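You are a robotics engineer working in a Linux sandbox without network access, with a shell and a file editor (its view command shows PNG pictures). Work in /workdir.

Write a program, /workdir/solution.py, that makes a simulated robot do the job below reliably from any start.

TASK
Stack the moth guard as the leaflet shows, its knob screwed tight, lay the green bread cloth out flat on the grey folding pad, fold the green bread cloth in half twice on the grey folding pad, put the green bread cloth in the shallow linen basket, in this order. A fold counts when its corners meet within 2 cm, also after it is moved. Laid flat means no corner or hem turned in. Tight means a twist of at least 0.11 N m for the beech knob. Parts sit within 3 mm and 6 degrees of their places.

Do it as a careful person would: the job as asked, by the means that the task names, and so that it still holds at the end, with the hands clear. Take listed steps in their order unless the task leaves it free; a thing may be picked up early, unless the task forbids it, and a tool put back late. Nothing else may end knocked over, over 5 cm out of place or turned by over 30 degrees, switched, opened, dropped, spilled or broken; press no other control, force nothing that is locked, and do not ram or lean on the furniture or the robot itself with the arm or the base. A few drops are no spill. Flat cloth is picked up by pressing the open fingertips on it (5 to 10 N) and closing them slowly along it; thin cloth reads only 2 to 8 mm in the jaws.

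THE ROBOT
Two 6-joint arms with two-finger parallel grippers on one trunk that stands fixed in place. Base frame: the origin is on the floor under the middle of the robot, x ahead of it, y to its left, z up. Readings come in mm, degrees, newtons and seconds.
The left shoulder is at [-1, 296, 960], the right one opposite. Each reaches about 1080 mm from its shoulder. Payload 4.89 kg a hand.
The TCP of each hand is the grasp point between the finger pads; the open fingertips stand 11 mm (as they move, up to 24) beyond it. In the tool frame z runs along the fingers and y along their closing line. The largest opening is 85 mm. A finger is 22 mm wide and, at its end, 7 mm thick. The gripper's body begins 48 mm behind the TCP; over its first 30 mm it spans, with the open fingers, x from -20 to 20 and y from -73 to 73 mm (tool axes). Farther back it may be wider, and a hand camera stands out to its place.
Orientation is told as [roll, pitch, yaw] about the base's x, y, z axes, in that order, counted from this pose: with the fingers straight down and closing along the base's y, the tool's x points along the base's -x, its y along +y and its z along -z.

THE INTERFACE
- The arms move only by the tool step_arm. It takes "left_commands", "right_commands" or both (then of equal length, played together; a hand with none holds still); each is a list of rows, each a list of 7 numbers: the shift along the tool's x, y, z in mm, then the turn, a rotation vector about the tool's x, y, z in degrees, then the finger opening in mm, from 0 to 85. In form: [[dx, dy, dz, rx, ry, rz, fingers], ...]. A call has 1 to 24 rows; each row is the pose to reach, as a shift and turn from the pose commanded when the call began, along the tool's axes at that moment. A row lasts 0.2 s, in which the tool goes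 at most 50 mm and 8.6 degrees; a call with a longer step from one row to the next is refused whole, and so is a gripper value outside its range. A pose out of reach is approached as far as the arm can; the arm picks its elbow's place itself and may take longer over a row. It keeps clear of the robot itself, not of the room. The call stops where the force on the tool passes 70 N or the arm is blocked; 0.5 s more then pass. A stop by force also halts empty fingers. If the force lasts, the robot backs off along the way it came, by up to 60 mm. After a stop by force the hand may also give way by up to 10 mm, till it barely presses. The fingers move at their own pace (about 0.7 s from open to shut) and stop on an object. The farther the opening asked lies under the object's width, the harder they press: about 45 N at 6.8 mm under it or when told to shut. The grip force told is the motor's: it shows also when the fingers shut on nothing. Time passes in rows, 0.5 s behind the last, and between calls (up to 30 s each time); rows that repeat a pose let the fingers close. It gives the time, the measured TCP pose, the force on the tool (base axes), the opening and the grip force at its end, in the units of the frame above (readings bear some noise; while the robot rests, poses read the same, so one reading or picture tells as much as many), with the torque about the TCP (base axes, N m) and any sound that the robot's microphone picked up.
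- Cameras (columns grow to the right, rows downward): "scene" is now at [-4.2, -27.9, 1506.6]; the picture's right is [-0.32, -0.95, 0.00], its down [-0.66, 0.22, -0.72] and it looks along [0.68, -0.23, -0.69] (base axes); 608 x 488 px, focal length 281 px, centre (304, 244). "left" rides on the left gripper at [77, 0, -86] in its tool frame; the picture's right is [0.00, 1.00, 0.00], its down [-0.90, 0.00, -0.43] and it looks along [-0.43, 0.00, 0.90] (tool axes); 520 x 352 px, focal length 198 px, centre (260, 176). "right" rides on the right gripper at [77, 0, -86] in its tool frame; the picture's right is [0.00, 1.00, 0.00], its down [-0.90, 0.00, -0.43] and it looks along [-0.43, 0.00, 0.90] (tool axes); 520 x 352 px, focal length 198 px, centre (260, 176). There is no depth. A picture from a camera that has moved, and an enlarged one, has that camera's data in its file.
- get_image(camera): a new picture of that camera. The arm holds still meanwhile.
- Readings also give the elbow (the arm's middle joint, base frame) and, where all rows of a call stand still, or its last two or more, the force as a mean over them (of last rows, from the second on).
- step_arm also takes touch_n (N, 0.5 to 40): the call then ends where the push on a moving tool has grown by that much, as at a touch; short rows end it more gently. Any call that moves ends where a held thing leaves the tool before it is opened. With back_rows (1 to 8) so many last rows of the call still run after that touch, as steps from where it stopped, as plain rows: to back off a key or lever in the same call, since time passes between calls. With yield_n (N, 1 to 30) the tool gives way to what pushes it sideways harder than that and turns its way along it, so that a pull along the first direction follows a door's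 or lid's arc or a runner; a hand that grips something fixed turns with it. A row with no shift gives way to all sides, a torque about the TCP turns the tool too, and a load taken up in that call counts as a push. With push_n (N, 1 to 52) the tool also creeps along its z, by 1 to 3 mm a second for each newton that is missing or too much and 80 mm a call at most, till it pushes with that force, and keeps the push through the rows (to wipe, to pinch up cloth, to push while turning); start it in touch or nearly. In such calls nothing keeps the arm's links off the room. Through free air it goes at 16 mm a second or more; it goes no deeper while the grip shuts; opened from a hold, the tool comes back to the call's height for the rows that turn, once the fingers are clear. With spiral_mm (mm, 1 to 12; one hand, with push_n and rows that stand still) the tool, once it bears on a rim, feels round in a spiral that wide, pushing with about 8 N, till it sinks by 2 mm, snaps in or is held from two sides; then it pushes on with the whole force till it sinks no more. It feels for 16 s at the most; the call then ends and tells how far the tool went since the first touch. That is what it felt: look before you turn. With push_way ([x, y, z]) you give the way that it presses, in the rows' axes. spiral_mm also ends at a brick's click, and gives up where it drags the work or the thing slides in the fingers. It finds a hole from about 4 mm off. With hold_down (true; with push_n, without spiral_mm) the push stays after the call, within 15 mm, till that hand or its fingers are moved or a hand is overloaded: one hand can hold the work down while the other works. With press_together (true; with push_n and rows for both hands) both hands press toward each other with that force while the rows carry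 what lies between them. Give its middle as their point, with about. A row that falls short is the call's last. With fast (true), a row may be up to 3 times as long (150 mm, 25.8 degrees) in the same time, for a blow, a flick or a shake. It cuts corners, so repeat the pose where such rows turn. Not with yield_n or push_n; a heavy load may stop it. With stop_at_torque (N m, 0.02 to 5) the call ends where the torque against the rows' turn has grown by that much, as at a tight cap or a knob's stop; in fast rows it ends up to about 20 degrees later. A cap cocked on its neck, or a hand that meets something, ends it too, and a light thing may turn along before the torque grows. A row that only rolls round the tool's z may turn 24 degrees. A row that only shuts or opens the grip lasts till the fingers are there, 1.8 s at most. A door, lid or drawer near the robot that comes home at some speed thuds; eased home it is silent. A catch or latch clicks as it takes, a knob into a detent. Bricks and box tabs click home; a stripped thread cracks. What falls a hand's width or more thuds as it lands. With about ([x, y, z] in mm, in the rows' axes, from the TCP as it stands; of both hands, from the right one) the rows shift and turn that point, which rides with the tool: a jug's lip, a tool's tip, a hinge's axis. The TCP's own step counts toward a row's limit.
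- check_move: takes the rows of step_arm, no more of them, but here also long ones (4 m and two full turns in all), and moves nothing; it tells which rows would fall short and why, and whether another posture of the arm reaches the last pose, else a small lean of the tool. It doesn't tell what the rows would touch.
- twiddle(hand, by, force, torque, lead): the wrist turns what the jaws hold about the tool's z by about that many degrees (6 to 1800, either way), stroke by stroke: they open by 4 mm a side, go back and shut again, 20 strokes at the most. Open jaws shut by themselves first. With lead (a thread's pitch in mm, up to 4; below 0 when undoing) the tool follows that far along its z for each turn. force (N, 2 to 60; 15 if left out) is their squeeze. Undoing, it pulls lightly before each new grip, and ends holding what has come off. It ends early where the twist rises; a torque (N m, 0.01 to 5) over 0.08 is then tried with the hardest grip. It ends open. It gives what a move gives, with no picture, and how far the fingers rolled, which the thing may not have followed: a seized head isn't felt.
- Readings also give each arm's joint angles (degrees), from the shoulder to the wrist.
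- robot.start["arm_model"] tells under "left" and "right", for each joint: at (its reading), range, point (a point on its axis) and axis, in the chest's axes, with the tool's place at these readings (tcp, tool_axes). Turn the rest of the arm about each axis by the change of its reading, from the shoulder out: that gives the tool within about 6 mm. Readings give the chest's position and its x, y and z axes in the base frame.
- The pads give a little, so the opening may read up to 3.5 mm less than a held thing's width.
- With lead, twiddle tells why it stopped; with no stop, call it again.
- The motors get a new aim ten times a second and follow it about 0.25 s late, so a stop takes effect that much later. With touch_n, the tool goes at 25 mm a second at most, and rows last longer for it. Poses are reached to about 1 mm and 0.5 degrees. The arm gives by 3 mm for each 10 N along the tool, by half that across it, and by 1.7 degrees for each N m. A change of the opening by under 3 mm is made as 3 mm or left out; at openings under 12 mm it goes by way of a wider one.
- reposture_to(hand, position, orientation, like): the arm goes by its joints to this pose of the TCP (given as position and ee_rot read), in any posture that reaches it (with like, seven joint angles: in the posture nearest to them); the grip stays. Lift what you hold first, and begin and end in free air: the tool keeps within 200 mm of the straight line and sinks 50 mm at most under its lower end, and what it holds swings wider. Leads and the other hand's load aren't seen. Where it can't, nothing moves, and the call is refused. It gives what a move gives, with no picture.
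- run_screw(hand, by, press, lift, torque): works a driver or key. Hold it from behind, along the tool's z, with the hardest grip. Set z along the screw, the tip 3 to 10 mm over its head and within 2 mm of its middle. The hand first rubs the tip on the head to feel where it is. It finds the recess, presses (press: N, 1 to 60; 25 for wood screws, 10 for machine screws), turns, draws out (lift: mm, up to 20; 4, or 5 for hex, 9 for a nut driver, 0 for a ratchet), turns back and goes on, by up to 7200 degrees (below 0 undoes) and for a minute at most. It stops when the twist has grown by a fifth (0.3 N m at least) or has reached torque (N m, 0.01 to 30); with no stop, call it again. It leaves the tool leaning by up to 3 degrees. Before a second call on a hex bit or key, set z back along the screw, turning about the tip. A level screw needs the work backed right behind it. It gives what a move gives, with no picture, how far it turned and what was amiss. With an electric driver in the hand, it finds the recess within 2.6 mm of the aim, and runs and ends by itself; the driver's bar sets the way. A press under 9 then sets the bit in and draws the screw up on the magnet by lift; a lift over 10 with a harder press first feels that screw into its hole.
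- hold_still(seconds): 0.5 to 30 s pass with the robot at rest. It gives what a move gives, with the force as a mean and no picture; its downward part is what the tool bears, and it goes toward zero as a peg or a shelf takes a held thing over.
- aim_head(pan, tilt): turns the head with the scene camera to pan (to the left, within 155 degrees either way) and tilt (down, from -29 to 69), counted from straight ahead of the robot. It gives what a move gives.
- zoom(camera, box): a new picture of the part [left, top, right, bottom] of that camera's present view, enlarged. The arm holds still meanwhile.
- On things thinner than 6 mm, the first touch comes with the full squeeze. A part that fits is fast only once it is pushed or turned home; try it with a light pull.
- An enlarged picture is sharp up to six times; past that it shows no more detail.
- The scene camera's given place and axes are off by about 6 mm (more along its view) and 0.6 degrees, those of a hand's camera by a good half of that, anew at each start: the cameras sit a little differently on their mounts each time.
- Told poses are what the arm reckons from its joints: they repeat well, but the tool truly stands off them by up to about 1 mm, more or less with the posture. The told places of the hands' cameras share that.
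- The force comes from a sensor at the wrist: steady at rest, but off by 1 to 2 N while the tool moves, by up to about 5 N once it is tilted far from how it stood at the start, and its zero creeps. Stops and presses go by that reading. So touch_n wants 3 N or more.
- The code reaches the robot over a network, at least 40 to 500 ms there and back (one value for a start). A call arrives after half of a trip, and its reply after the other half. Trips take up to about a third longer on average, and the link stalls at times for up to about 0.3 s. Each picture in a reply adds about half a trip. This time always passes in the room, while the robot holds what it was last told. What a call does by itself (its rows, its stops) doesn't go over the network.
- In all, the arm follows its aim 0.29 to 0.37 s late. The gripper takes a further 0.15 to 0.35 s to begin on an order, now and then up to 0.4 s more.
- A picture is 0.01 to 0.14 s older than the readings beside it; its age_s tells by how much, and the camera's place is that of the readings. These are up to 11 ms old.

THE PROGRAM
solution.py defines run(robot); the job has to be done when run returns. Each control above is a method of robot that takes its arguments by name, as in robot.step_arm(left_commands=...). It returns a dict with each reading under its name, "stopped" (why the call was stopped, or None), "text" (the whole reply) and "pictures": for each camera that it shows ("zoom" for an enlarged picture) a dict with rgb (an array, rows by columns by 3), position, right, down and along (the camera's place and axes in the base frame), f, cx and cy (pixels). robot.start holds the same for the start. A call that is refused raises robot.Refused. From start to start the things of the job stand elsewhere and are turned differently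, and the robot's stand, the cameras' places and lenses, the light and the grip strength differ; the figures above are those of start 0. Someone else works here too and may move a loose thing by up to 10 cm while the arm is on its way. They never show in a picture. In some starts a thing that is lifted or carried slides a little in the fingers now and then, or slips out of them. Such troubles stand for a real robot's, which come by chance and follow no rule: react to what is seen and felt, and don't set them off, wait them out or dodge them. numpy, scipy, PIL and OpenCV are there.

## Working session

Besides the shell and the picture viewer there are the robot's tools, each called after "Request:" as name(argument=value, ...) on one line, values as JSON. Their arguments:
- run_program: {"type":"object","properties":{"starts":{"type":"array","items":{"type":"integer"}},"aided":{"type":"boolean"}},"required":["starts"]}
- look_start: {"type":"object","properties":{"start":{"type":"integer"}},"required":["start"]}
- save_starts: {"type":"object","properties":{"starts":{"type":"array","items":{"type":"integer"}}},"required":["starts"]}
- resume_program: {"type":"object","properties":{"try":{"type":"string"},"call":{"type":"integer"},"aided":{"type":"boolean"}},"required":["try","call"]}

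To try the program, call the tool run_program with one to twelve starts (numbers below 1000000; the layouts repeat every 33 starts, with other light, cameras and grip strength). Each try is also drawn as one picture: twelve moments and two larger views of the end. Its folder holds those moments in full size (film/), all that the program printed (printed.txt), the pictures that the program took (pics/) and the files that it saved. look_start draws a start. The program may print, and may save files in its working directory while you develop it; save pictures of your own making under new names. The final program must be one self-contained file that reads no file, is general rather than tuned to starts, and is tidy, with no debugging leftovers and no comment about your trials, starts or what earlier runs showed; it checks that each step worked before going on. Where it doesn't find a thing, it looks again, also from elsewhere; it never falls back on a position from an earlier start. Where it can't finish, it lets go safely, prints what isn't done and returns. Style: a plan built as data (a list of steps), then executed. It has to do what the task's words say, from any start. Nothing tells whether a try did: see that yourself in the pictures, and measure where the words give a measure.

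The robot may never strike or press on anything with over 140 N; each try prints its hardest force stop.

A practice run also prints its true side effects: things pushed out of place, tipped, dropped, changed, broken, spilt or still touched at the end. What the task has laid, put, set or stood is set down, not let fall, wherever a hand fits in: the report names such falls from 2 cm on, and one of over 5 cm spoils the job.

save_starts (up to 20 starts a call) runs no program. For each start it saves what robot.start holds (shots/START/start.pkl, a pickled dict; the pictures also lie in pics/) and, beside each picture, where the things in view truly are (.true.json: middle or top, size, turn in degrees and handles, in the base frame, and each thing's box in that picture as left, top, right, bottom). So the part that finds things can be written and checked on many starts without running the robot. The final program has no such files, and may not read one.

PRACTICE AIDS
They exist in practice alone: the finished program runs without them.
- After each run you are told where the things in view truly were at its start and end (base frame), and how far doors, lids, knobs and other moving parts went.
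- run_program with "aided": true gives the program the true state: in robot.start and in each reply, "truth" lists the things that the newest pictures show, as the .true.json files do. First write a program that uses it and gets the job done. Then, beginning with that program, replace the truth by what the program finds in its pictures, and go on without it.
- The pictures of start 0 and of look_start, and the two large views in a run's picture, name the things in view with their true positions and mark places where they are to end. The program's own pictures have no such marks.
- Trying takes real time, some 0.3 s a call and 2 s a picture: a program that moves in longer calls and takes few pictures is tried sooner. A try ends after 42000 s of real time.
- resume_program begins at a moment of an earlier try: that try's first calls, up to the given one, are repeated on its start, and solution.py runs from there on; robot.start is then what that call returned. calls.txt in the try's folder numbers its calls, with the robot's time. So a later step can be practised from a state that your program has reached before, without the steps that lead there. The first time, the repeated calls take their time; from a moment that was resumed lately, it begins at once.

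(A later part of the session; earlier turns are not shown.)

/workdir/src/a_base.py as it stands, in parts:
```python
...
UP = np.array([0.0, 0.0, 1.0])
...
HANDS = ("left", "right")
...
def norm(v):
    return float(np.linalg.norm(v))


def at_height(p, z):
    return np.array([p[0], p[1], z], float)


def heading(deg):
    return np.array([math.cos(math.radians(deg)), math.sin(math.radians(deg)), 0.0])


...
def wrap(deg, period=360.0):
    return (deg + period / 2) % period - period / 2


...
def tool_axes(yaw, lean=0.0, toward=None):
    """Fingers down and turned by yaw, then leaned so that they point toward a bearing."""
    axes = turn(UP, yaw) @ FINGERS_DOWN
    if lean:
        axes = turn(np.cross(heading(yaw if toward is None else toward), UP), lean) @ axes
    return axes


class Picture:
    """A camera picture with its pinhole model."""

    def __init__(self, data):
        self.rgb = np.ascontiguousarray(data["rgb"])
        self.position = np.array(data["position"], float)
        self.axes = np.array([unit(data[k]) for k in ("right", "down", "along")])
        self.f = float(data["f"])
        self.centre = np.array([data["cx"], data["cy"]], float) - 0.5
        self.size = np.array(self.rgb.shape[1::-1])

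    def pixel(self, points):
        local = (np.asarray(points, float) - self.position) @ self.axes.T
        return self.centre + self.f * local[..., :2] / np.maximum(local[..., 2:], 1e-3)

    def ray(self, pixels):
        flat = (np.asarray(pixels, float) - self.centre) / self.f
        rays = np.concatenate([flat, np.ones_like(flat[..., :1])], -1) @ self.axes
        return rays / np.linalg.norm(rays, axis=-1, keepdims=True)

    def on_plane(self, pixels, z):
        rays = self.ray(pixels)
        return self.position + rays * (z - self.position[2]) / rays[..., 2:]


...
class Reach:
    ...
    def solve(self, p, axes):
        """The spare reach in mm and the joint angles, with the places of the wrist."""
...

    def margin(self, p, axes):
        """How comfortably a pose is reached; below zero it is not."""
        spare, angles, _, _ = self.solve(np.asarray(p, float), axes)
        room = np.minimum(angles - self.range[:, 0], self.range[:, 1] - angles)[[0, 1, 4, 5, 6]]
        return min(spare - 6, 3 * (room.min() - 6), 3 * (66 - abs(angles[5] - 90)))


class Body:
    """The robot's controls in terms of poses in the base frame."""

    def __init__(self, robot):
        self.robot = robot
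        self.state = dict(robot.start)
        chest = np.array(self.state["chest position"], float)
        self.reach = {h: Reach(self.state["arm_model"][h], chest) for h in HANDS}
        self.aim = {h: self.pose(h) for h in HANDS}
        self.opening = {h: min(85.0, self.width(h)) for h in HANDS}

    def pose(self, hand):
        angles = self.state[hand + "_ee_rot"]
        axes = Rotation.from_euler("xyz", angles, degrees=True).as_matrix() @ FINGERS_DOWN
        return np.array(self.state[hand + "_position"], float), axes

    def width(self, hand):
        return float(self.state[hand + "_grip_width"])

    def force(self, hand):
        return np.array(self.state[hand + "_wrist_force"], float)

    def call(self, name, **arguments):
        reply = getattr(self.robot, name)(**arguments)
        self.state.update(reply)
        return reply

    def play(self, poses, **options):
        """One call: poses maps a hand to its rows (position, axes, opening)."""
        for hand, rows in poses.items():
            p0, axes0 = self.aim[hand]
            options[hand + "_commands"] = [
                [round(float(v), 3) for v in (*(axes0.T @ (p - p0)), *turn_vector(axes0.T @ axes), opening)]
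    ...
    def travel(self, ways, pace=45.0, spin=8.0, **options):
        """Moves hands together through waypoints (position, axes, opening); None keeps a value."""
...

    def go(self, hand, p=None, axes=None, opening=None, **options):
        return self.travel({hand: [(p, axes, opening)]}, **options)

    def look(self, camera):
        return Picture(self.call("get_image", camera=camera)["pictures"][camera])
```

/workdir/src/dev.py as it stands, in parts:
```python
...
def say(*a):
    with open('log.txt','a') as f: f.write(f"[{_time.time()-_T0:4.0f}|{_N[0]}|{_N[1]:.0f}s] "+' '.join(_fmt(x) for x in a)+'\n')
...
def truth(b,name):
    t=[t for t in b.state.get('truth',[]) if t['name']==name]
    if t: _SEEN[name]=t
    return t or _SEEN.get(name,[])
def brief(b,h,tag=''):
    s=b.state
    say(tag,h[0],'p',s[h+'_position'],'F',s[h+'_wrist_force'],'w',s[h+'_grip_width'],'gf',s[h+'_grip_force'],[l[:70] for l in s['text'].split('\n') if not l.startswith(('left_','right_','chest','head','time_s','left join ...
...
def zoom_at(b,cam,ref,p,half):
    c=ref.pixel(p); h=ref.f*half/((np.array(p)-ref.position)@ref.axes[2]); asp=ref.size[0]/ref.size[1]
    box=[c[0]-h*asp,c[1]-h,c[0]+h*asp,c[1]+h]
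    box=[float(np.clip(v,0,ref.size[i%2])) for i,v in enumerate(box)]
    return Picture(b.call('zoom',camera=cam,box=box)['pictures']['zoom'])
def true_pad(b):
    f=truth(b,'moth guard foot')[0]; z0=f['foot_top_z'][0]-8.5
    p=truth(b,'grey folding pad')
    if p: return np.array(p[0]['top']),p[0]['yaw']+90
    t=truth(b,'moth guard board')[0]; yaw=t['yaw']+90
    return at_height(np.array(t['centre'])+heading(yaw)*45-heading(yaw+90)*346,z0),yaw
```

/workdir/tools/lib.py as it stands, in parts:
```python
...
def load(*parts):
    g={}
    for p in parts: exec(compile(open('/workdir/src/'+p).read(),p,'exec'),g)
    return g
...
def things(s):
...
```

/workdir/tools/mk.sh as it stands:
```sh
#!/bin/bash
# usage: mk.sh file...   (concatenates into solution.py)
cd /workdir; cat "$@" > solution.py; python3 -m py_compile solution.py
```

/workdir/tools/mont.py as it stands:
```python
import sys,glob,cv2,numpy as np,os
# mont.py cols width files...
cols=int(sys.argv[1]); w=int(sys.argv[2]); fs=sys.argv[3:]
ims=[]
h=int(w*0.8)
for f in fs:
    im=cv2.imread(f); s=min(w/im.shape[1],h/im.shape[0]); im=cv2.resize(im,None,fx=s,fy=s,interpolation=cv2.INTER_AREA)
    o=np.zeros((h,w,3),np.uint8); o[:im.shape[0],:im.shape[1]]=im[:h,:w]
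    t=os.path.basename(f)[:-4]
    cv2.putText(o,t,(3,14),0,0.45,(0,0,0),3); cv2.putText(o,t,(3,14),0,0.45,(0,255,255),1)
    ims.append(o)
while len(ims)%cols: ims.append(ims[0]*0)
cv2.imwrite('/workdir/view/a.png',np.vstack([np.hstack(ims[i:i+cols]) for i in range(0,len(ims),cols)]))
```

View /workdir/view/a.png

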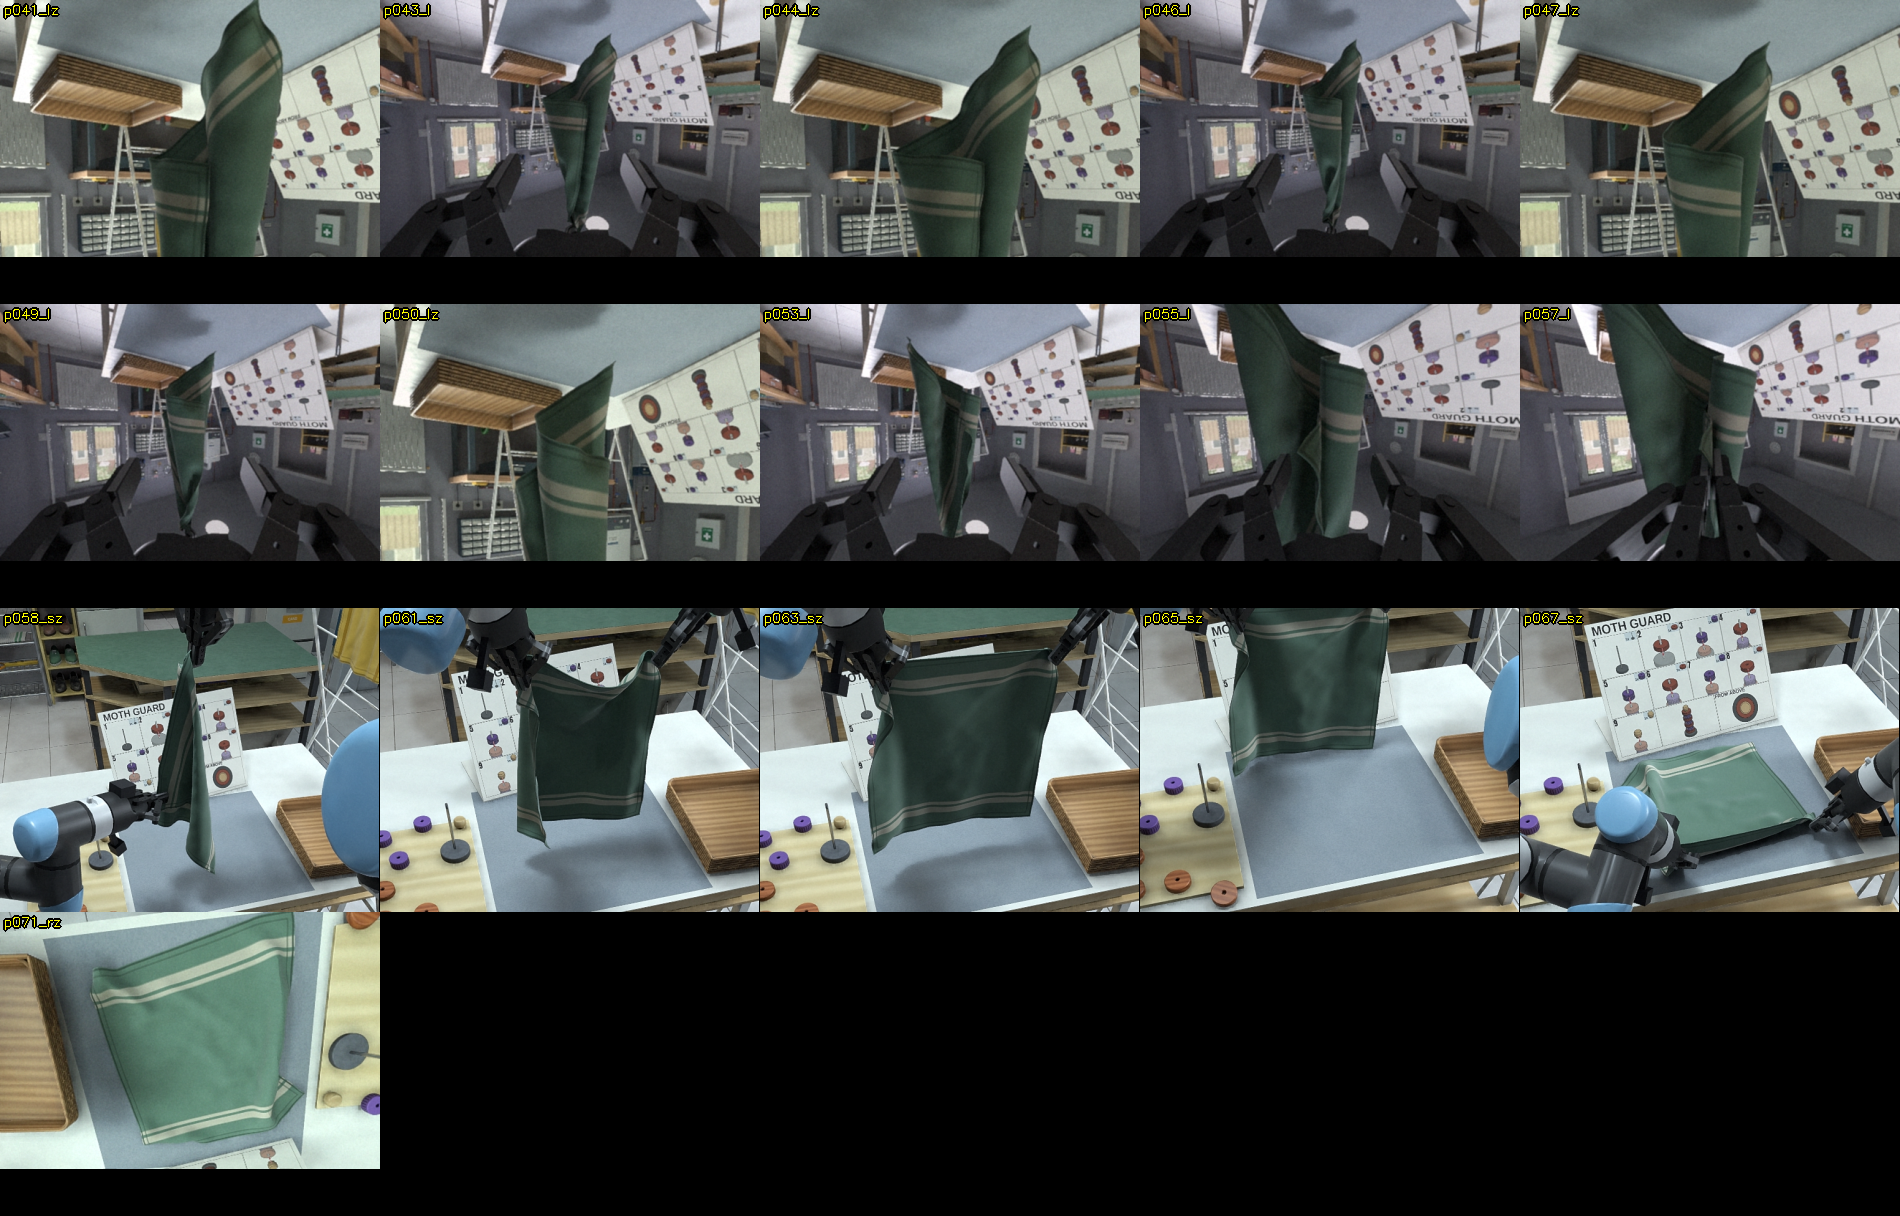

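```bash
cd /workdir
python3 - <<'E'
import sys; sys.path.insert(0,'tools')
from lib import *
T=things(0)
for k,v in T.items(): print(k,v[0])
L=np.array([60,420]);R=np.array([60,-420])
d=lambda p,B:int(np.linalg.norm(np.array(p[:2])-B))
for s in range(33):
    T=things(s); f=T['moth guard foot'][0]['centre']; k=T['beech knob'][0]['centre']
    ps=[x['centre'] for n in('cedar ring','lavender capsule') for x in T[n]]
    far=max(ps,key=lambda p:min(d(p,L),d(p,R)))
    allp=ps+[k]
    print(s,'foot',d(f,L),d(f,R),'knob',d(k,L),d(k,R),'far',d(far,L),d(far,R),'maxL',max(d(p,L) for p in ps),'to foot',min(d(p,np.array(f[:2])) for p in allp),'gap',min(d(p,np.array(q[:2])) for p in allp for q in allp if p is not q))
E
```

```text
moth guard foot {'name': 'moth guard foot', 'centre': [761.0, -116.0, 822.0], 'size': [65.0, 65.0, 142.0], 'yaw': -96.0, 'tilt': 0, 'foot_top_z': [751.0, 893.0], 'box': [361, 224, 388, 260]}
cedar ring {'name': 'cedar ring', 'centre': [662.0, 85.0, 754.0], 'size': [48.0, 48.0, 13.0], 'yaw': 116.0, 'tilt': 15, 'foot_top_z': [739.0, 769.0], 'box': [445, 194, 466, 212]}
lavender capsule {'name': 'lavender capsule', 'centre': [777.0, -36.0, 761.0], 'size': [40.0, 40.0, 21.0], 'yaw': -61.0, 'tilt': 0, 'foot_top_z': [751.0, 772.0], 'box': [387, 232, 406, 248]}
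beech knob {'name': 'beech knob', 'centre': [835.0, -121.0, 763.0], 'size': [29.0, 29.0, 24.0], 'yaw': -119.0, 'tilt': 0, 'foot_top_z': [751.0, 774.0]}
green bread cloth {'name': 'green bread cloth', 'centre': [778.0, -380.0, 767.0], 'corners': [[783.0, -251.0, 750.0], [651.0, -382.0, 766.0], [798.0, -479.0, 759.0], [874.0, -388.0, 757.0]], 'top_z': 819.0, 'own_corners': [[874.0, -388.0, 757.0], [796.0, -458.0, 743.0], [716.0, -422.0, 754.0], [815.0, -299.0, 773.0]], 'lies_open': 0.22, 'box': [236, 203, 317, 268]}
grey folding pad {'name': 'grey folding pad', 'top': [775.0, -399.0, 742.0], 'size': [440.0, 440.0], 'yaw': -96.0}
basket {'name': 'basket', 'top': [708.0, -753.0, 747.0], 'size': [233.0, 233.0], 'yaw': -87.0}
moth guard board {'name': 'moth guard board', 'centre': [768.0, -51.0, 746.0], 'size': [224.0, 297.0, 9.0], 'yaw': -96.0, 'tilt': 0, 'foot_top_z': [742.0, 751.0], 'box': [335, 183, 455, 268]}
0 foot 882 764 knob 945 830 far 925 938 maxL 982 to foot 74 gap 77
1 foot 840 786 knob 915 843 far 940 936 maxL 940 to foot 78 gap 72
2 foot 882 758 knob 980 852 far 919 937 maxL 949 to foot 90 gap 70
3 foot 790 854 knob 685 817 far 882 988 maxL 882 to foot 106 gap 67
4 foot 884 778 knob 1002 901 far 896 933 maxL 942 to foot 79 gap 69
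5 foot 766 920 knob 871 1015 far 835 1032 maxL 835 to foot 76 gap 60
6 foot 843 817 knob 905 884 far 891 949 maxL 891 to foot 74 gap 66
7 foot 839 847 knob 974 961 far 897 938 maxL 897 to foot 87 gap 78
8 foot 785 845 knob 891 945 far 923 1025 maxL 923 to foot 100 gap 66
9 foot 903 795 knob 972 848 far 959 926 maxL 959 to foot 71 gap 75
10 foot 898 865 knob 974 946 far 912 953 maxL 912 to foot 88 gap 79
11 foot 864 844 knob 1015 986 far 954 995 maxL 954 to foot 88 gap 66
12 foot 810 898 knob 894 965 far 875 1020 maxL 875 to foot 87 gap 79
13 foot 868 808 knob 958 908 far 919 941 maxL 919 to foot 84 gap 77
14 foot 856 812 knob 981 912 far 947 964 maxL 947 to foot 92 gap 87
15 foot 813 806 knob 964 941 far 907 945 maxL 907 to foot 96 gap 63
16 foot 824 868 knob 780 782 far 936 1004 maxL 936 to foot 79 gap 70
17 foot 881 777 knob 965 858 far 924 953 maxL 962 to foot 93 gap 74
18 foot 860 769 knob 981 870 far 937 935 maxL 937 to foot 90 gap 79
19 foot 870 835 knob 969 895 far 934 960 maxL 934 to foot 71 gap 78
20 foot 861 786 knob 952 870 far 926 912 maxL 926 to foot 92 gap 57
21 foot 873 900 knob 663 709 far 894 995 maxL 894 to foot 95 gap 73
22 foot 868 849 knob 935 915 far 924 960 maxL 924 to foot 76 gap 65
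23 foot 866 815 knob 949 881 far 956 970 maxL 956 to foot 81 gap 78
24 foot 778 876 knob 876 958 far 920 1046 maxL 920 to foot 93 gap 64
25 foot 841 847 knob 905 896 far 931 989 maxL 931 to foot 65 gap 86
26 foot 845 784 knob 944 880 far 883 965 maxL 883 to foot 96 gap 74
27 foot 831 852 knob 962 960 far 910 969 maxL 910 to foot 85 gap 72
28 foot 820 909 knob 901 995 far 877 1031 maxL 877 to foot 81 gap 68
29 foot 822 866 knob 917 932 far 878 1013 maxL 878 to foot 89 gap 54
30 foot 840 818 knob 905 877 far 937 972 maxL 937 to foot 71 gap 66
31 foot 825 878 knob 724 869 far 956 1011 maxL 956 to foot 110 gap 51
32 foot 828 802 knob 760 735 far 875 958 maxL 875 to foot 80 gap 62
```

```bash
cd /workdir && python3 - <<'E'
s=open('src/a_base.py').read()
s=s.replace('''    def margin(self, p, axes):
        """How comfortably a pose is reached; below zero it is not."""
        spare, angles, _, _ = self.solve(np.asarray(p, float), axes)
        room = np.minimum(angles - self.range[:, 0], self.range[:, 1] - angles)[[0, 1, 4, 5, 6]]
        return min(spare - 6, 3 * (room.min() - 6), 3 * (66 - abs(angles[5] - 90)))
''','''    def margin(self, p, axes):
        """How comfortably a pose is reached; below zero it is not."""
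        spare, angles, _, _ = self.solve(np.asarray(p, float), axes)
        room = np.minimum(angles - self.range[:, 0], self.range[:, 1] - angles)[[0, 1, 4, 5, 6]]
        return min(spare - 6, 3 * (room.min() - 4), 3 * (66 - abs(angles[5] - 90)))

    def between(self, start, end):
        """Poses on the straight line from one pose to another that turn the wrist within its range."""
        ends = []
        for p, axes in (start, end):
            a = self.solve(p, axes)[1]
            ends.append(np.radians([self.side * a[0], a[4] - a[1] - a[3], self.side * (90 - a[5]), self.side * a[6]]))
        count = math.ceil(np.abs(ends[1] - ends[0]).max() / math.radians(50))
        poses = []
        for t in np.arange(1, count) / max(count, 1):
            azimuth, pitch, roll, spin = ends[0] + t * (ends[1] - ends[0])
            out = heading(math.degrees(azimuth))
            across = np.cross(UP, out)
            w = math.cos(pitch) * out + math.sin(pitch) * UP
            z = math.sin(roll) * across + math.cos(roll) * np.cross(across, w)
            x = -math.cos(spin) * w - math.sin(spin) * np.cross(z, w)
            poses.append((start[0] + t * (end[0] - start[0]), np.column_stack([x, np.cross(z, x), z])))
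        return poses + [end]

    def balls(self, p, axes, opening):
        """Balls (centre and radius) that cover the hand, its camera and the wrist."""
        tip, half = finger_length(opening), opening / 2
        hand = [(0, 0, -72, 30), (0, 0, -108, 40), (0, 0, -150, 41), (0, 0, -195, 43), (0, 0, -250, 52),
                (50, 0, -100, 13), (82, 0, -97, 22)]
        for s in (1, -1):
            hand += [(6, s * (half + 3), tip - 6, 6), (-6, s * (half + 3), tip - 6, 6), (0, s * half, tip - 20, 11),
                     (0, s * (half + 8), tip - 40, 14), (0, s * (0.7 * half + 22), -42, 20),
                     (0, s * (0.4 * half + 36), -62, 21)]
        hand = np.array(hand, float)
        _, angles, centre, joint = self.solve(p, axes)
        across = self.offset * heading(self.side * angles[0] + 90)
        wrist = [(*(joint + t * across), 52) for t in (0, 0.5, 1)] + [(*(joint + across + centre) / 2, 44)]
        return np.vstack([np.column_stack([p + hand[:, :3] @ axes.T, hand[:, 3]]), wrist])
''')
s=s.replace('''class Picture:''','''def finger_length(opening):
    """How far the fingertips stand beyond the TCP."""
    return 24 - 13 * (opening / 85) ** 1.9


class Picture:''')
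s=s.replace('''    def go(self, hand, p=None, axes=None, opening=None, **options):
        return self.travel({hand: [(p, axes, opening)]}, **options)
''','''    def route(self, hand, stops):
        """Waypoints through the stops (position, axes, opening) that keep the wrist within its range."""
        way, last = [], self.aim[hand]
        for p, axes, opening in stops:
            goal = (last[0] if p is None else p, last[1] if axes is None else axes)
            way += [(*pose, opening) for pose in self.reach[hand].between(last, goal)]
            last = goal
        return way

    def go(self, hand, p=None, axes=None, opening=None, **options):
        return self.travel({hand: self.route(hand, [(p, axes, opening)])}, **options)
''')
open('src/a_base.py','w').write(s)
E
cat > /tmp/t.py <<'E'
import sys; sys.path.insert(0,'/workdir/tools')
from lib import *
g=load('a_base.py'); globals().update(g)
class R: pass
def body(s):
    r=R(); r.start=pickle.load(open(f'/workdir/shots/{s}/start.pkl','rb')); return Body(r)
def clear(balls,posts):
    d=np.linalg.norm(balls[:,None,:2]-posts[None,:,:2],axis=-1)-posts[None,:,3]
    h=balls[:,None,2]-posts[None,:,2]
    return (np.where((d>0)&(h>0),np.hypot(d,h),np.maximum(d,h))-balls[:,3:]).min()
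if __name__=='__main__':
  for s in range(0,33,3):
    b=body(s); T=things(s); rc=b.reach['left']
    ps=[x for n in('cedar ring','lavender capsule','beech knob','moth guard foot') for x in T[n]]
    z0=ps[-1]['foot_top_z'][0]-9
    print(s)
    for x in ps:
        posts=np.array([[*y['centre'][:2],y['foot_top_z'][1],y['size'][0]/2 if 'foot' not in y['name'] else 26] for y in ps if y is not x])
        row=''
        for tw in range(-120,61,5):
            ax=tool_axes(tw+180,-50); p=at_height(x['centre'],x['foot_top_z'][0]+23)-heading(tw)*8
            m=min(rc.margin(p,ax),rc.margin(p+UP*170,ax)); B=rc.balls(p,ax,x['size'][0]+16)
            c=clear(B,posts); t=(B[-4:,2]-B[-4:,3]).min()-z0
            row+='.' if m<0 else 't' if t<8 else 'x' if c<0 else str(min(9,int(c/2)))
        print('  ',x['name'][-4:],row)
E
python3 /tmp/t.py | head -62
```

```text
0
   ring 9999999999999999999....87665677898877
   ring 77889877665668999....9999999999999999
   ring 999987766778999999.....87766677654332
   ring xxxxx24799999999....99999999999999999
   sule 656667889999999998....42xxxxxxxxxxxxx
   sule ....999999999999999....999995xxxxxx..
   sule ......999999998766....xxxxxxxxx......
   knob ...4542xxxxxxxxxx....xxxxxxxxxxx.....
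   foot 22334555665443333....56667899999887..
3
   ring 9999999999999999999999....99877777899
   ring 12467788987776678999...99999999999987
   ring 556789988888999999999....555567899988
   ring 99999999999999999....9999999999999999
   sule 111111234455556678899....999998861xxx
   sule ..7665555443211111112.....899760xxxxx
   sule ...99999999999998888....xxxxxxxxxxxxx
   knob 77765432221122334567....5543222112233
   foot 9999999999999999999....99999999999999
6
   ring 9999999999999999999....99999999999999
   ring 988888899888889998....766666667889999
   ring 01111234567999999999....8888887643221
   ring 01369998876666666....8899999999999999
   sule 22111222233445567899....6654432111xxx
   sule ..999999999998754443.....1100000xxxxx
   sule ...5665444321000000.....221xxxxxxxxxx
   knob ..777642xxxxxxxxxx.....xxxxxxxxxxxxx.
   foot 110012333467999999....999998899999999
9
   ring 999999999999999999....999999999877778
   ring 79998878899876667....9999999976544433
   ring 9999999999999999999....99999999999999
   ring 5556789999999876....55667899999999999
   sule .34554443222223456....xxxxxxxxxxxxxx.
   sule ..99999999999988887....222223443xxxxx
   sule .....4454332222344.....32xxxxxxxx....
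   knob ....xxxxxxxxxxxxx....xxxxxxxxx.......
   foot .3334565444333334....7899999999997...
12
   ring 555667778888999999999....887766556667
   ring 78899999999988766655....6666666789999
   ring 7998888777766555667889....99998876655
   ring 777787543333334567....999999999999999
   sule 655555677777888899999....988877521xxx
   sule ..99999999999999765555....89999971xxx
   sule ...778999999999987764....xxxxxxxxxxxx
   knob ...998530xxxxxxxxxxx....xxxxxxxxxxxxx
   foot 5689999999999999999.....9999999999999
15
   ring 99999999999999999999....9999999999999
   ring 799999999999999999....998655444455556
   ring 5444444557899999999.....530xxxxxxxxxx
   ring xxxxxx14754333332....6799999999999999
   sule .1111123223345677666....8999970xxxxxx
   sule ....2232111111111122.....97650xxxxxxx
   sule ...7899998777789877....xxxxxxxxxxxxx.
   knob .....4556899976544.....xxxxxxxxx.....
   foot 999999888888999988....999998888889999
18
   ring 9999999999999999999....99999999999999
```

```bash
cd /workdir && cat > src/b_room.py <<'E'


# ---------------------------------------------------------------- what stands on the table

class Room:
    """The table's height and the things on it, each as upright posts (x, y, top, radius)."""

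    def __init__(self, body):
        self.body = body
        self.z = None
        self.posts = {}

    def clearance(self, hand, p, axes, opening, ignore=()):
        """The gap in mm between a hand at a pose and the nearest thing."""
        balls = self.body.reach[hand].balls(np.asarray(p, float), axes, opening)
        gap = (balls[:, 2] - balls[:, 3])[balls[:, 3] > 15].min() - self.z
        posts = [post for name, group in self.posts.items() if name not in ignore for post in group]
        if posts:
            posts = np.array(posts, float)
            beside = np.linalg.norm(balls[:, None, :2] - posts[:, :2], axis=-1) - posts[:, 3]
            above = balls[:, 2:3] - posts[:, 2]
            apart = np.where((beside > 0) & (above > 0), np.hypot(beside, above), np.maximum(beside, above))
            gap = min(gap, (apart - balls[:, 3:]).min())
        return float(gap)

    def ease(self, hand, poses, opening, ignore=()):
        """The least of spare reach and clearance over some poses; below zero they will not do."""
        return min(min(self.body.reach[hand].margin(p, axes), self.clearance(hand, p, axes, opening, ignore))
                   for p, axes in poses)
E
cat > exp/g1.py <<'E'
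LEAN=50
def over(tw): return tool_axes(tw+180,-LEAN)
def grip_pose(c,tw,d,low):
    ax=over(tw)
    return c+UP*low-heading(tw)*0-ax@np.array([-11,0,finger_length(d)]),ax
def run(robot):
    b=Body(robot); room=Room(b); L='left'
    T=lambda n:truth(b,n)
    for n in('cedar ring','lavender capsule','beech knob','moth guard foot','moth guard board','green bread cloth'): T(n)
    mid,pyaw=true_pad(b); z0=room.z=mid[2]; ex,ey=heading(pyaw),heading(pyaw+90)
    b.travel({L:[(np.array([400,380,1100.]),tool_axes(0),85)],'right':[(np.array([330,-640,1100.]),tool_axes(0),85)]})
    b.look('scene'); b.call('zoom',camera='scene',box=[140,110,470,375])
    bc=mid+ey*346-ex*40
    b.travel({L:[(bc+UP*360,tool_axes(0),85)],'right':[(mid+UP*360-ex*10,tool_axes(0),85)]})
    for h in HANDS: b.look(h); b.call('zoom',camera=h,box=[100,0,420,216])
    b.travel({L:b.route(L,[(bc+UP*260+ey*40,tool_axes(-90,10),85)]),'right':[(mid+UP*340-ex*60-ey*350,tool_axes(-10,5),85)]})
    for h in HANDS: b.look(h); b.call('zoom',camera=h,box=[100,0,420,216])
    b.travel({L:b.route(L,[(bc+UP*250,tool_axes(60,0),85)]),'right':[(np.array([450,-560,1100.]),tool_axes(0),85)]})
    b.look(L); b.call('zoom',camera=L,box=[100,0,420,216])
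    b.go(L,bc+UP*230-heading(-60)*120,over(-60))
    b.look(L); b.call('zoom',camera=L,box=[100,0,420,216])
    b.look('scene')
    def see():
        b.go(L,bc+UP*330-heading(-60)*190,over(-60)); b.look(L)
        o={n:T(n) for n in('cedar ring','lavender capsule','beech knob','moth guard foot')}
        return o
    S=see(); foot=S['moth guard foot'][0]; fc=np.array(foot['centre']); tipz=foot['foot_top_z'][1]; zb=foot['foot_top_z'][0]
    say(S)
    rings=sorted(S['cedar ring'],key=lambda t:t['tilt']); caps=S['lavender capsule']; knob=S['beech knob'][0]
    order=[rings[0],caps[0],rings[1],caps[1],rings[2],caps[2],rings[3]]
    for i,x in enumerate(order+[knob]): room.posts[i]=[[*x['centre'][:2],x['foot_top_z'][1],x['size'][0]/2]]
    top=zb+foot['size'][2]*0.1
    def setfoot(): room.posts['foot']=[[*fc[:2],zb+15,foot['size'][0]/2],[*fc[:2],top,27],[*fc[:2],tipz,4]]
    setfoot()
    safe=tipz+55
    def move_part(x,i,spot):
        c=np.array(x['centre']); d=x['size'][0]; h=x['size'][2]
        def pose(c,yaw,lean):
            ax=tool_axes(yaw,lean); return c+UP*(-h/2+(5 if x['tilt']>3 else 8)+11*abs(math.sin(math.radians(lean))))-ax[:,2]*finger_length(d),ax
        if x['tilt']>3:
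            v=c-np.array(T('moth guard board')[0]['centre']); yaws=[pyaw,pyaw+180] if abs(v@ex)-148>abs(v@ey)-113 else [pyaw+90,pyaw-90]
        else: yaws=range(-180,180,15)
        yaw,lean=max([(y,l) for y in yaws for l in(0,15,-15,28,-30,-45)],key=lambda a:min(8,room.ease(L,[pose(c,*a),pose(at_height(c,safe),*a),pose(at_height(spot,zb+h/2),*a)],d+18,[i]))-abs(a[1])/30-abs(wrap(a[0]-60))/200)
        p,ax=pose(c,yaw,lean); say('move',x['name'],yaw,lean,room.ease(L,[(p,ax)],d+18,[i]))
        b.go(L,at_height(p,safe),ax,85); b.call('zoom',camera=L,box=[160,60,360,196])
        b.go(L,p+UP*40,ax,d+18); b.go(L,p,pace=15); b.go(L,opening=d-3); brief(b,L,'got')
        q,_=pose(at_height(spot,zb+h/2),yaw,lean)
        b.travel({L:[(at_height(p,safe),None,None),(at_height(q,safe),None,None),(q+UP*16,None,None)]})
        b.go(L,q-UP*3,touch_n=3,pace=1.5); brief(b,L,'put'); b.go(L,opening=d+18); b.go(L,at_height(q,safe))
        b.look(L); x.update(min(T(x['name']),key=lambda t:norm((t['centre']-spot)[:2]))); say(x)
        room.posts[i]=[[*x['centre'][:2],x['foot_top_z'][1],x['size'][0]/2]]
    spot=np.array(order[0]['centre'])
    for i,x in enumerate(order):
        if x['tilt']>3: move_part(x,i,spot)
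        d,h=x['size'][0],x['size'][2]; c=np.array(x['centre'])-UP*h/2; low=2.0 if h<18 else 7
        def ease(c,tw,ign): 
            p,ax=grip_pose(c,tw,d,low); return room.ease(L,[(p,ax),(at_height(p,safe),ax)],d+18,ign)
        tw=max(range(-130,70,5),key=lambda t:min(8,ease(c,t,[i]))-abs(t+60)/40)
        p,ax=grip_pose(c,tw,d,low); say('pick',x['name'],c,tw,ease(c,tw,[i]))
        b.go(L,at_height(p,safe)-heading(tw)*40,ax,85); b.call('zoom',camera=L,box=[140,100,380,262])
        b.go(L,p+UP*50); b.call('zoom',camera=L,box=[190,180,330,275])
        b.go(L,p+UP*20,None,d+18); b.go(L,p,touch_n=4,pace=4); brief(b,L,'down')
        b.go(L,opening=0); brief(b,L,'got')
        b.go(L,at_height(p,safe))
        seat=at_height(fc,top)
        tw=max(range(-130,70,5),key=lambda t:min(8,ease(seat,t,[i,'foot']))-abs(t-tw)/40)
        q,ax=grip_pose(at_height(fc,tipz),tw,d,low)
        b.go(L,q+UP*12-heading(tw)*48-heading(tw+90)*30,ax)
        if i<2: b.look(L)
        b.call('zoom',camera=L,box=[150,110,370,259])
        b.go(L,q+UP*12-heading(tw)*48+heading(tw+90)*30); b.call('zoom',camera=L,box=[150,110,370,259])
        b.go(L,q+UP*4); b.call('zoom',camera=L,box=[200,185,320,266])
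        t=max(T(x['name']),key=lambda t:t['centre'][2]); fc=np.array(T('moth guard foot')[0]['centre']); say('held',t['centre'],t['tilt'],'foot',fc)
        e=at_height(fc-t['centre'],0); q=q+e*0.8
        b.go(L,q+UP*4); b.call('zoom',camera=L,box=[200,185,320,266])
        r=b.go(L,q-UP*10,touch_n=3,pace=1); brief(b,L,'enter'); say(b.pose(L)[0]-q)
        if r['stopped']:
            for a in range(0,360,60):
                b.go(L,q+UP*3+heading(a)*1.2); r=b.go(L,q-UP*10+heading(a)*1.2,touch_n=3,pace=1); say('try',a,b.pose(L)[0]-q,b.force(L))
                if not r['stopped']: q=q+heading(a)*1.2; break
        b.call('zoom',camera=L,box=[200,185,320,266])
        depth=tipz-top
        if depth>20: b.go(L,q-UP*(depth-8),touch_n=6,pace=5); brief(b,L,'slide')
        b.go(L,q-UP*(depth+6),touch_n=3,pace=1); brief(b,L,'seat'); say('depth',depth,q[2]-b.pose(L)[0][2])
        if i==0: b.look(L); zoom_at(b,'scene',Picture(robot.start['pictures']['scene']),fc,130)
        b.go(L,opening=d+18)
        p=b.aim[L][0]; b.travel({L:[(p-ax[:,2]*30,None,None),(at_height(p-ax[:,2]*30,safe),None,None)]})
        top+=h; setfoot(); del room.posts[i]
        b.call('zoom',camera=L,box=[140,100,380,262]); say('foot',T('moth guard foot')); fc=np.array(T('moth guard foot')[0]['centre'])
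    move_part(knob,7,spot)
    c=np.array(knob['centre']); d,h=knob['size'][0],knob['size'][2]
    up=-h/2+8+finger_length(d)
    for yaw in(60,-30):
        b.go(L,c+UP*(up+50),tool_axes(yaw),d+20); b.call('zoom',camera=L,box=[180,110,340,218]); b.go(L,c+UP*up,pace=15); b.go(L,opening=d-3); brief(b,L,'knob')
        if yaw>0: b.go(L,opening=d+20); b.go(L,c+UP*(up+50))
    b.go(L,at_height(c,safe)); q=at_height(fc,tipz+h/2+up)
    b.go(L,q+UP*25); b.call('zoom',camera=L,box=[180,130,340,238])
    b.go(L,q+UP*5); b.call('zoom',camera=L,box=[180,130,340,238]); say(T('beech knob'),T('moth guard foot'))
    b.go(L,q-UP*15,touch_n=3,pace=1); brief(b,L,'knob on'); say(b.pose(L)[0]-q); b.call('zoom',camera=L,box=[180,130,340,238]); say(T('beech knob'))
    for k in range(4):
        r=b.call('twiddle',hand=L,by=720,lead=1.0,torque=0.18); say(r['text'][:900].replace('\n',' | '))
        b.look(L); say(T('beech knob'),T('moth guard foot'))
    b.aim[L]=b.pose(L); b.opening[L]=b.width(L)
    b.go(L,b.aim[L][0]+UP*80)
E
tools/mk.sh src/a_base.py src/b_room.py src/dev.py exp/g1.py
```

```text
(no output)
```

Request:
run_program(starts=[0,3,12], aided=true)

```text
start 0: the program ran to its end; ended at 372 s after 249 calls; force stops 0; side effects: none; picture: runs/010_start0/film.png
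truly, at the start (base frame, mm): moth guard foot middle [761.0, -116.0, 822.0], turned -96.0 degrees; cedar ring middle [662.0, 85.0, 754.0], turned 116.0 degrees; lavender capsule middle [777.0, -36.0, 761.0], turned -61.0 degrees; cedar ring middle [609.0, -9.0, 754.0], turned -119.0 degrees; lavender capsule middle [892.0, 15.0, 761.0], turned -96.0 degrees; cedar ring middle [740.0, 32.0, 757.0], turned -96.0 degrees; lavender capsule middle [906.0, -79.0, 761.0], turned -84.0 degrees; cedar ring middle [674.0, -121.0, 757.0], turned 64.0 degrees; beech knob middle [835.0, -121.0, 763.0], turned -119.0 degrees; green bread cloth middle [778.0, -380.0, 767.0], its own corners [[874.0, -388.0, 757.0], [796.0, -458.0, 743.0], [716.0, -422.0, 754.0], [815.0, -299.0, 773.0]], 22% lying open; grey folding pad top [775.0, -399.0, 742.0], turned -96.0 degrees; basket top [708.0, -753.0, 747.0], turned -87.0 degrees; moth guard board middle [768.0, -51.0, 746.0], turned -96.0 degrees
truly, at the end (base frame, mm): moth guard foot middle [737.0, -159.0, 774.0], turned 155.0 degrees; cedar ring middle [755.0, -214.0, 765.0], turned -162.0 degrees; lavender capsule middle [727.0, -128.0, 778.0], turned 47.0 degrees; cedar ring middle [743.0, -179.0, 770.0], turned -172.0 degrees; lavender capsule middle [738.0, -161.0, 772.0], turned -177.0 degrees; cedar ring middle [722.0, -112.0, 780.0], turned 169.0 degrees; lavender capsule middle [749.0, -196.0, 767.0], turned -170.0 degrees; cedar ring middle [732.0, -145.0, 775.0], turned 9.0 degrees; beech knob middle [890.0, -208.0, 756.0], turned -30.0 degrees; green bread cloth middle [778.0, -380.0, 767.0], its own corners [[874.0, -388.0, 757.0], [796.0, -458.0, 743.0], [716.0, -422.0, 754.0], [815.0, -299.0, 773.0]], 22%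 lying open; basket top [708.0, -753.0, 747.0], turned -87.0 degrees; moth guard board middle [765.0, -47.0, 746.0], turned -96.0 degrees; moth guard leaflet middle [1062.0, -401.0, 875.0], turned -111.0 degrees

start 3: the program ran to its end; ended at 450 s after 253 calls; force stops 0; side effects: none; picture: runs/010_start3/film.png
truly, at the start (base frame, mm): moth guard foot middle [765.0, 62.0, 817.0], turned -87.0 degrees; cedar ring middle [629.0, 246.0, 752.0], turned -79.0 degrees; lavender capsule middle [803.0, 198.0, 758.0], turned 12.0 degrees; cedar ring middle [608.0, 138.0, 751.0], turned 63.0 degrees; lavender capsule middle [868.0, 216.0, 758.0], turned -87.0 degrees; cedar ring middle [718.0, 197.0, 754.0], turned -120.0 degrees; lavender capsule middle [889.0, 118.0, 758.0], turned -2.0 degrees; cedar ring middle [618.0, 2.0, 752.0], turned -161.0 degrees; beech knob middle [675.0, 118.0, 759.0], turned -96.0 degrees; green bread cloth middle [842.0, -200.0, 766.0], its own corners [[937.0, -162.0, 744.0], [870.0, -266.0, 740.0], [742.0, -251.0, 740.0], [854.0, -169.0, 771.0]], 20% lying open; grey folding pad top [824.0, -213.0, 739.0], turned -87.0 degrees; basket top [784.0, -616.0, 744.0], turned -72.0 degrees; moth guard board middle [761.0, 129.0, 743.0], turned -87.0 degrees; shallow linen basket middle [784.0, -616.0, 763.0], turned -72.0 degrees
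truly, at the end (base frame, mm): moth guard foot middle [755.0, 79.0, 817.0], turned -168.0 degrees; cedar ring middle [755.0, 80.0, 836.0], turned -158.0 degrees; lavender capsule middle [755.0, 80.0, 786.0], turned -70.0 degrees; cedar ring middle [755.0, 80.0, 803.0], turned -21.0 degrees; lavender capsule middle [755.0, 80.0, 819.0], turned -169.0 degrees; cedar ring middle [755.0, 79.0, 769.0], turned 159.0 degrees; lavender capsule middle [755.0, 80.0, 853.0], turned -85.0 degrees; cedar ring middle [755.0, 80.0, 870.0], turned 112.0 degrees; beech knob middle [755.0, 79.0, 893.0], turned -44.0 degrees; green bread cloth middle [842.0, -200.0, 766.0], its own corners [[937.0, -162.0, 744.0], [870.0, -266.0, 740.0], [742.0, -251.0, 740.0], [854.0, -169.0, 771.0]], 20% lying open; basket top [784.0, -616.0, 744.0], turned -72.0 degrees; moth guard board middle [761.0, 129.0, 743.0], turned -87.0 degrees

start 12: the program ran to its end; ended at 383 s after 233 calls; force stops 0; side effects: none; picture: runs/010_start12/film.png
truly, at the start (base frame, mm): moth guard foot middle [800.0, 90.0, 821.0], turned 15.0 degrees; cedar ring middle [627.0, 226.0, 758.0], turned -84.0 degrees; lavender capsule middle [785.0, 207.0, 762.0], turned -174.0 degrees; cedar ring middle [634.0, 146.0, 758.0], turned -84.0 degrees; lavender capsule middle [860.0, 249.0, 762.0], turned -84.0 degrees; cedar ring middle [706.0, 234.0, 758.0], turned -84.0 degrees; lavender capsule middle [897.0, 163.0, 762.0], turned -91.0 degrees; cedar ring middle [597.0, 65.0, 755.0], turned -109.0 degrees; beech knob middle [887.0, 79.0, 763.0], turned 101.0 degrees; green bread cloth middle [745.0, -182.0, 772.0], its own corners [[836.0, -133.0, 749.0], [761.0, -247.0, 744.0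], [649.0, -241.0, 744.0], [786.0, -118.0, 767.0]], 20% lying open; grey folding pad top [826.0, -188.0, 743.0], turned -84.0 degrees; basket top [805.0, -564.0, 748.0], turned -88.0 degrees; moth guard board middle [751.0, 157.0, 747.0], turned -84.0 degrees; shallow linen basket middle [805.0, -564.0, 767.0], turned -88.0 degrees
truly, at the end (base frame, mm): moth guard foot middle [784.0, 97.0, 821.0], turned 24.0 degrees; cedar ring middle [784.0, 97.0, 773.0], turned -75.0 degrees; lavender capsule middle [784.0, 97.0, 790.0], turned -165.0 degrees; cedar ring middle [785.0, 97.0, 806.0], turned -78.0 degrees; lavender capsule middle [784.0, 97.0, 823.0], turned -77.0 degrees; cedar ring middle [784.0, 97.0, 840.0], turned -77.0 degrees; lavender capsule middle [784.0, 96.0, 857.0], turned -83.0 degrees; cedar ring middle [784.0, 96.0, 873.0], turned -99.0 degrees; beech knob middle [784.0, 97.0, 895.0], turned -34.0 degrees; green bread cloth middle [745.0, -182.0, 772.0], its own corners [[836.0, -133.0, 749.0], [761.0, -247.0, 744.0], [649.0, -241.0, 744.0], [786.0, -118.0, 767.0]], 20% lying open; grey folding pad top [826.0, -188.0, 743.0], turned -84.0 degrees; basket top [805.0, -564.0, 748.0], turned -88.0 degrees; moth guard board middle [751.0, 157.0, 747.0], turned -84.0 degrees; moth guard leaflet middle [1127.0, -154.0, 876.0], turned -74.0 degrees
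```

```bash
cd /workdir && grep -v "'cedar ring': \[" runs/010_start12/log.txt | sed "s/'name': //g; s/'box': \[[^]]*\]//g; s/'size': \[[^]]*\]//g; s/\.0//g; s/'foot_top_z'//g; s/, /,/g" | cut -c1-420 | awk 'NR<=22 || NR>=62'
```

```text
[  26|22|22s] pick cedar ring [627,226,751.5] -60 18.67
[  33|28|28s] down l p [622.8,233.7,774.7] F [0.4,1.9,0.1] w 65.30 gf 00 []
[  38|29|30s] got l p [622.8,233.7,774.8] F [0.5,2,0.6] w 46.30 gf 29.80 []
[  49|37|36s] held [800,89,900] 0 foot [800,90,821]
[  56|40|41s] enter l p [796.3,97.2,903.2] F [0.8,1.5,-0.2] w 46.30 gf 29.60 []
[  56|40|41s] [0.3,-0.6,-9.9]
[  64|42|46s] slide l p [796.3,97.4,796.5] F [0.7,1.6,0.4] w 46.30 gf 29.90 []
[  70|43|49s] seat l p [796.4,97.5,789.9] F [0.7,1.2,1.1] w 46.30 gf 29.40 []
[  70|43|49s] depth 125.10 123.24
[  76|48|52s] foot [{'moth guard foot','centre': [800,90,821],,'yaw': 15,'tilt': 0,: [751,890]}]
[  76|48|52s] pick lavender capsule [785,207,751.5] -60 20.56
[  82|54|59s] down l p [780.3,215.2,779.8] F [0.7,1.5,0.2] w 57.10 gf 0.10 []
[  87|55|61s] got l p [780.2,215.2,779.8] F [0.3,1.4,-0.2] w 38.90 gf 29.50 []
[  97|63|66s] held [800,89,905] 0 foot [800,90,821]
[ 103|66|71s] enter l p [795.4,99.1,909] F [0.7,1.9,0.2] w 38.90 gf 29.40 []
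[ 103|66|71s] [-0.1,0.5,-10]
[ 112|68|76s] slide l p [795.5,99.1,814.6] F [0.9,1.4,0.5] w 38.90 gf 300 []
[ 117|69|78s] seat l p [795.5,99,807.9] F [0.5,1.9,0.7] w 38.90 gf 29.50 []
[ 117|69|78s] depth 112.10 1115
[ 121|72|81s] foot [{'moth guard foot','centre': [800,90,821],,'yaw': 15,'tilt': 0,: [751,890]}]
[ 121|72|81s] pick cedar ring [634,146,751.5] -60 31.37
[ 128|78|88s] down l p [630,152.4,775.2] F [0.6,1.5,0.1] w 65.30 gf 0.10 []
[ 319|169|200s] got l p [596.1,64.7,773] F [0.2,-0.4,0.5] w 46.30 gf 16.90 []
[ 333|171|207s] put l p [626.5,226,776.2] F [-0.1,-0.2,0.1] w 46.30 gf 170 []
[ 337|174|210s] {'cedar ring','centre': [627,226,758],,'yaw': -108,'tilt': 0,: [751,765]}
[ 337|174|210s] pick cedar ring [627,226,751.5] -60 38.64
[ 344|180|219s] down l p [622.4,232.7,775] F [0.5,1.6,-0.1] w 65.30 gf 0.10 []
[ 352|181|221s] got l p [622.4,232.7,775] F [0.7,1.8,0] w 45.60 gf 29.80 []
[ 362|188|227s] held [799,90,900] 0 foot [800,90,821]
[ 368|191|231s] enter l p [796.5,96.9,903.6] F [0.7,1.5,0] w 45.60 gf 29.40 []
[ 368|191|231s] [-0.3,-0.1,-9.5]
[ 371|193|233s] slide l p [796.6,97,898.2] F [0.7,1.5,-0.1] w 45.60 gf 29.80 []
[ 382|194|236s] seat l p [796.4,96.9,890.4] F [1.1,1.8,0.9] w 45.60 gf 29.60 []
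[ 382|194|236s] depth 23.10 22.74
[ 388|197|238s] foot [{'moth guard foot','centre': [800,90,821],,'yaw': 15,'tilt': 0,: [751,890]}]
[ 388|197|238s] move beech knob 90 -45 12.88
[ 397|202|245s] got l p [886.9,95.1,783] F [0.8,1.6,0.4] w 27.10 gf 16.80 []
[ 408|204|252s] put l p [626.7,242,783.5] F [0.5,1.3,0.3] w 27.10 gf 17.30 []
[ 412|207|254s] {'beech knob','centre': [627,225,763],,'yaw': 101,'tilt': 0,: [751,775]}
[ 420|211|260s] knob l p [627.4,225.3,781.4] F [0.4,-0.1,-0.1] w 27.60 gf 17.20 []
[ 432|217|269s] knob l p [627.2,225,781.9] F [0.4,-0.5,-0.1] w 27.60 gf 17.30 []
[ 441|222|275s] [{'beech knob','centre': [800,90,907],,'yaw': 101,'tilt': 0,: [895,919]}] [{'moth guard foot','centre': [800,90,821],,'yaw': 15,'tilt': 0,: [751,890]}]
[ 448|223|278s] knob on l p [799.8,90.3,916.1] F [0.4,0.2,0.1] w 27.60 gf 17.20 []
[ 448|223|278s] [-0.2,0.3,-4.3]
[ 449|224|278s] [{'beech knob','centre': [800,90,897],,'yaw': 101,'tilt': 0,: [886,909]}]
[ 640|225|332s] time_s: 331.6 | left_position: [798.6,90,916.4] | left_ee_rot: [0.1,0,-30.1] | left_wrist_force: [0.3,-0.5,-0.4] | left_mean force: [0.52,-0.17,0.26] | left_moment: [07,05,0] | left_grip_width: 41.5 | left_grip_force: 0.1 | left_joint angles: [14.6,48,0,54.7,102.7,90.2,-15.6] | left_elbow: [363.9,334.1,1244.9] | right_position: [449.8,-560.4,1100] | right_ee_rot: [0.1,0,-0.1] | right_wrist_force: [-0.
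[ 640|226|332s] [{'beech knob','centre': [805,89,896],,'yaw': 100,'tilt': 0,: [884,907]}] [{'moth guard foot','centre': [805,89,821],,'yaw': -86,'tilt': 0,: [751,890]}]
[ 956|227|377s] STOP twiddle the grip shut on nothing
[ 956|227|377s] time_s: 377.1 | left_position: [798.8,90.1,914.4] | left_ee_rot: [0.5,-0.3,9.7] | left_wrist_force: [0.6,0.1,0] | left_mean force: [0.57,0.12,0.21] | left_moment: [02,04,0] | left_grip_width: 0 | left_grip_force: 21.8 | left_joint angles: [14.7,48,0,54.9,103,90.6,24.4] | left_elbow: [364.1,333,1244] | right_position: [449.8,-560.3,1100] | right_ee_rot: [0.1,0,-0.1] | right_wrist_force: [-0.5,-0.3,0.3]
[ 957|228|377s] [{'beech knob','centre': [774,94,897],,'yaw': -32,'tilt': 4,: [884,910]}] [{'moth guard foot','centre': [779,96,823],,'yaw': 25,'tilt': 4,: [751,895]}]
[ 970|229|380s] STOP twiddle the jaws are shut,and hold nothing
[ 970|229|380s] time_s: 379.5 | left_position: [798.8,90.1,914.4] | left_ee_rot: [0.5,-0.3,9.7] | left_wrist_force: [0.4,0,0.1] | left_mean force: [0.53,0.12,09] | left_moment: [03,01,0] | left_grip_width: 0 | left_grip_force: 21.8 | left_joint angles: [14.7,48,0,54.9,103,90.6,24.4] | left_elbow: [364.1,333,1244] | right_position: [449.8,-560.4,1100] | right_ee_rot: [0.1,0,-0.1] | right_wrist_force: [-0.5,-0.6,0.2] |
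[ 971|230|380s] [{'beech knob','centre': [774,94,897],,'yaw': -33,'tilt': 4,: [884,910]}] [{'moth guard foot','centre': [779,96,823],,'yaw': 24,'tilt': 4,: [751,895]}]
[ 984|231|382s] STOP twiddle the jaws are shut,and hold nothing
[ 984|231|382s] time_s: 381.8 | left_position: [798.8,90.1,914.4] | left_ee_rot: [0.5,-0.3,9.7] | left_wrist_force: [0.5,0.2,0.3] | left_mean force: [0.5,03,07] | left_moment: [-01,01,0] | left_grip_width: 0 | left_grip_force: 22.1 | left_joint angles: [14.7,48,0,54.9,103,90.6,24.4] | left_elbow: [364.1,333,1244] | right_position: [449.8,-560.4,1100] | right_ee_rot: [0.1,0,-0.1] | right_wrist_force: [-0.4,-0.4,0.2] |
[ 985|232|382s] [{'beech knob','centre': [774,94,897],,'yaw': -33,'tilt': 4,: [884,910]}] [{'moth guard foot','centre': [779,96,823],,'yaw': 24,'tilt': 4,: [751,895]}]
```

```bash
cd /workdir && python3 tools/mont.py 5 380 $(ls runs/010_start12/p*.png | sed -n '2,3p;5,6p;9p;13p;17,25p;29,33p')
```

```text
(no output)
```

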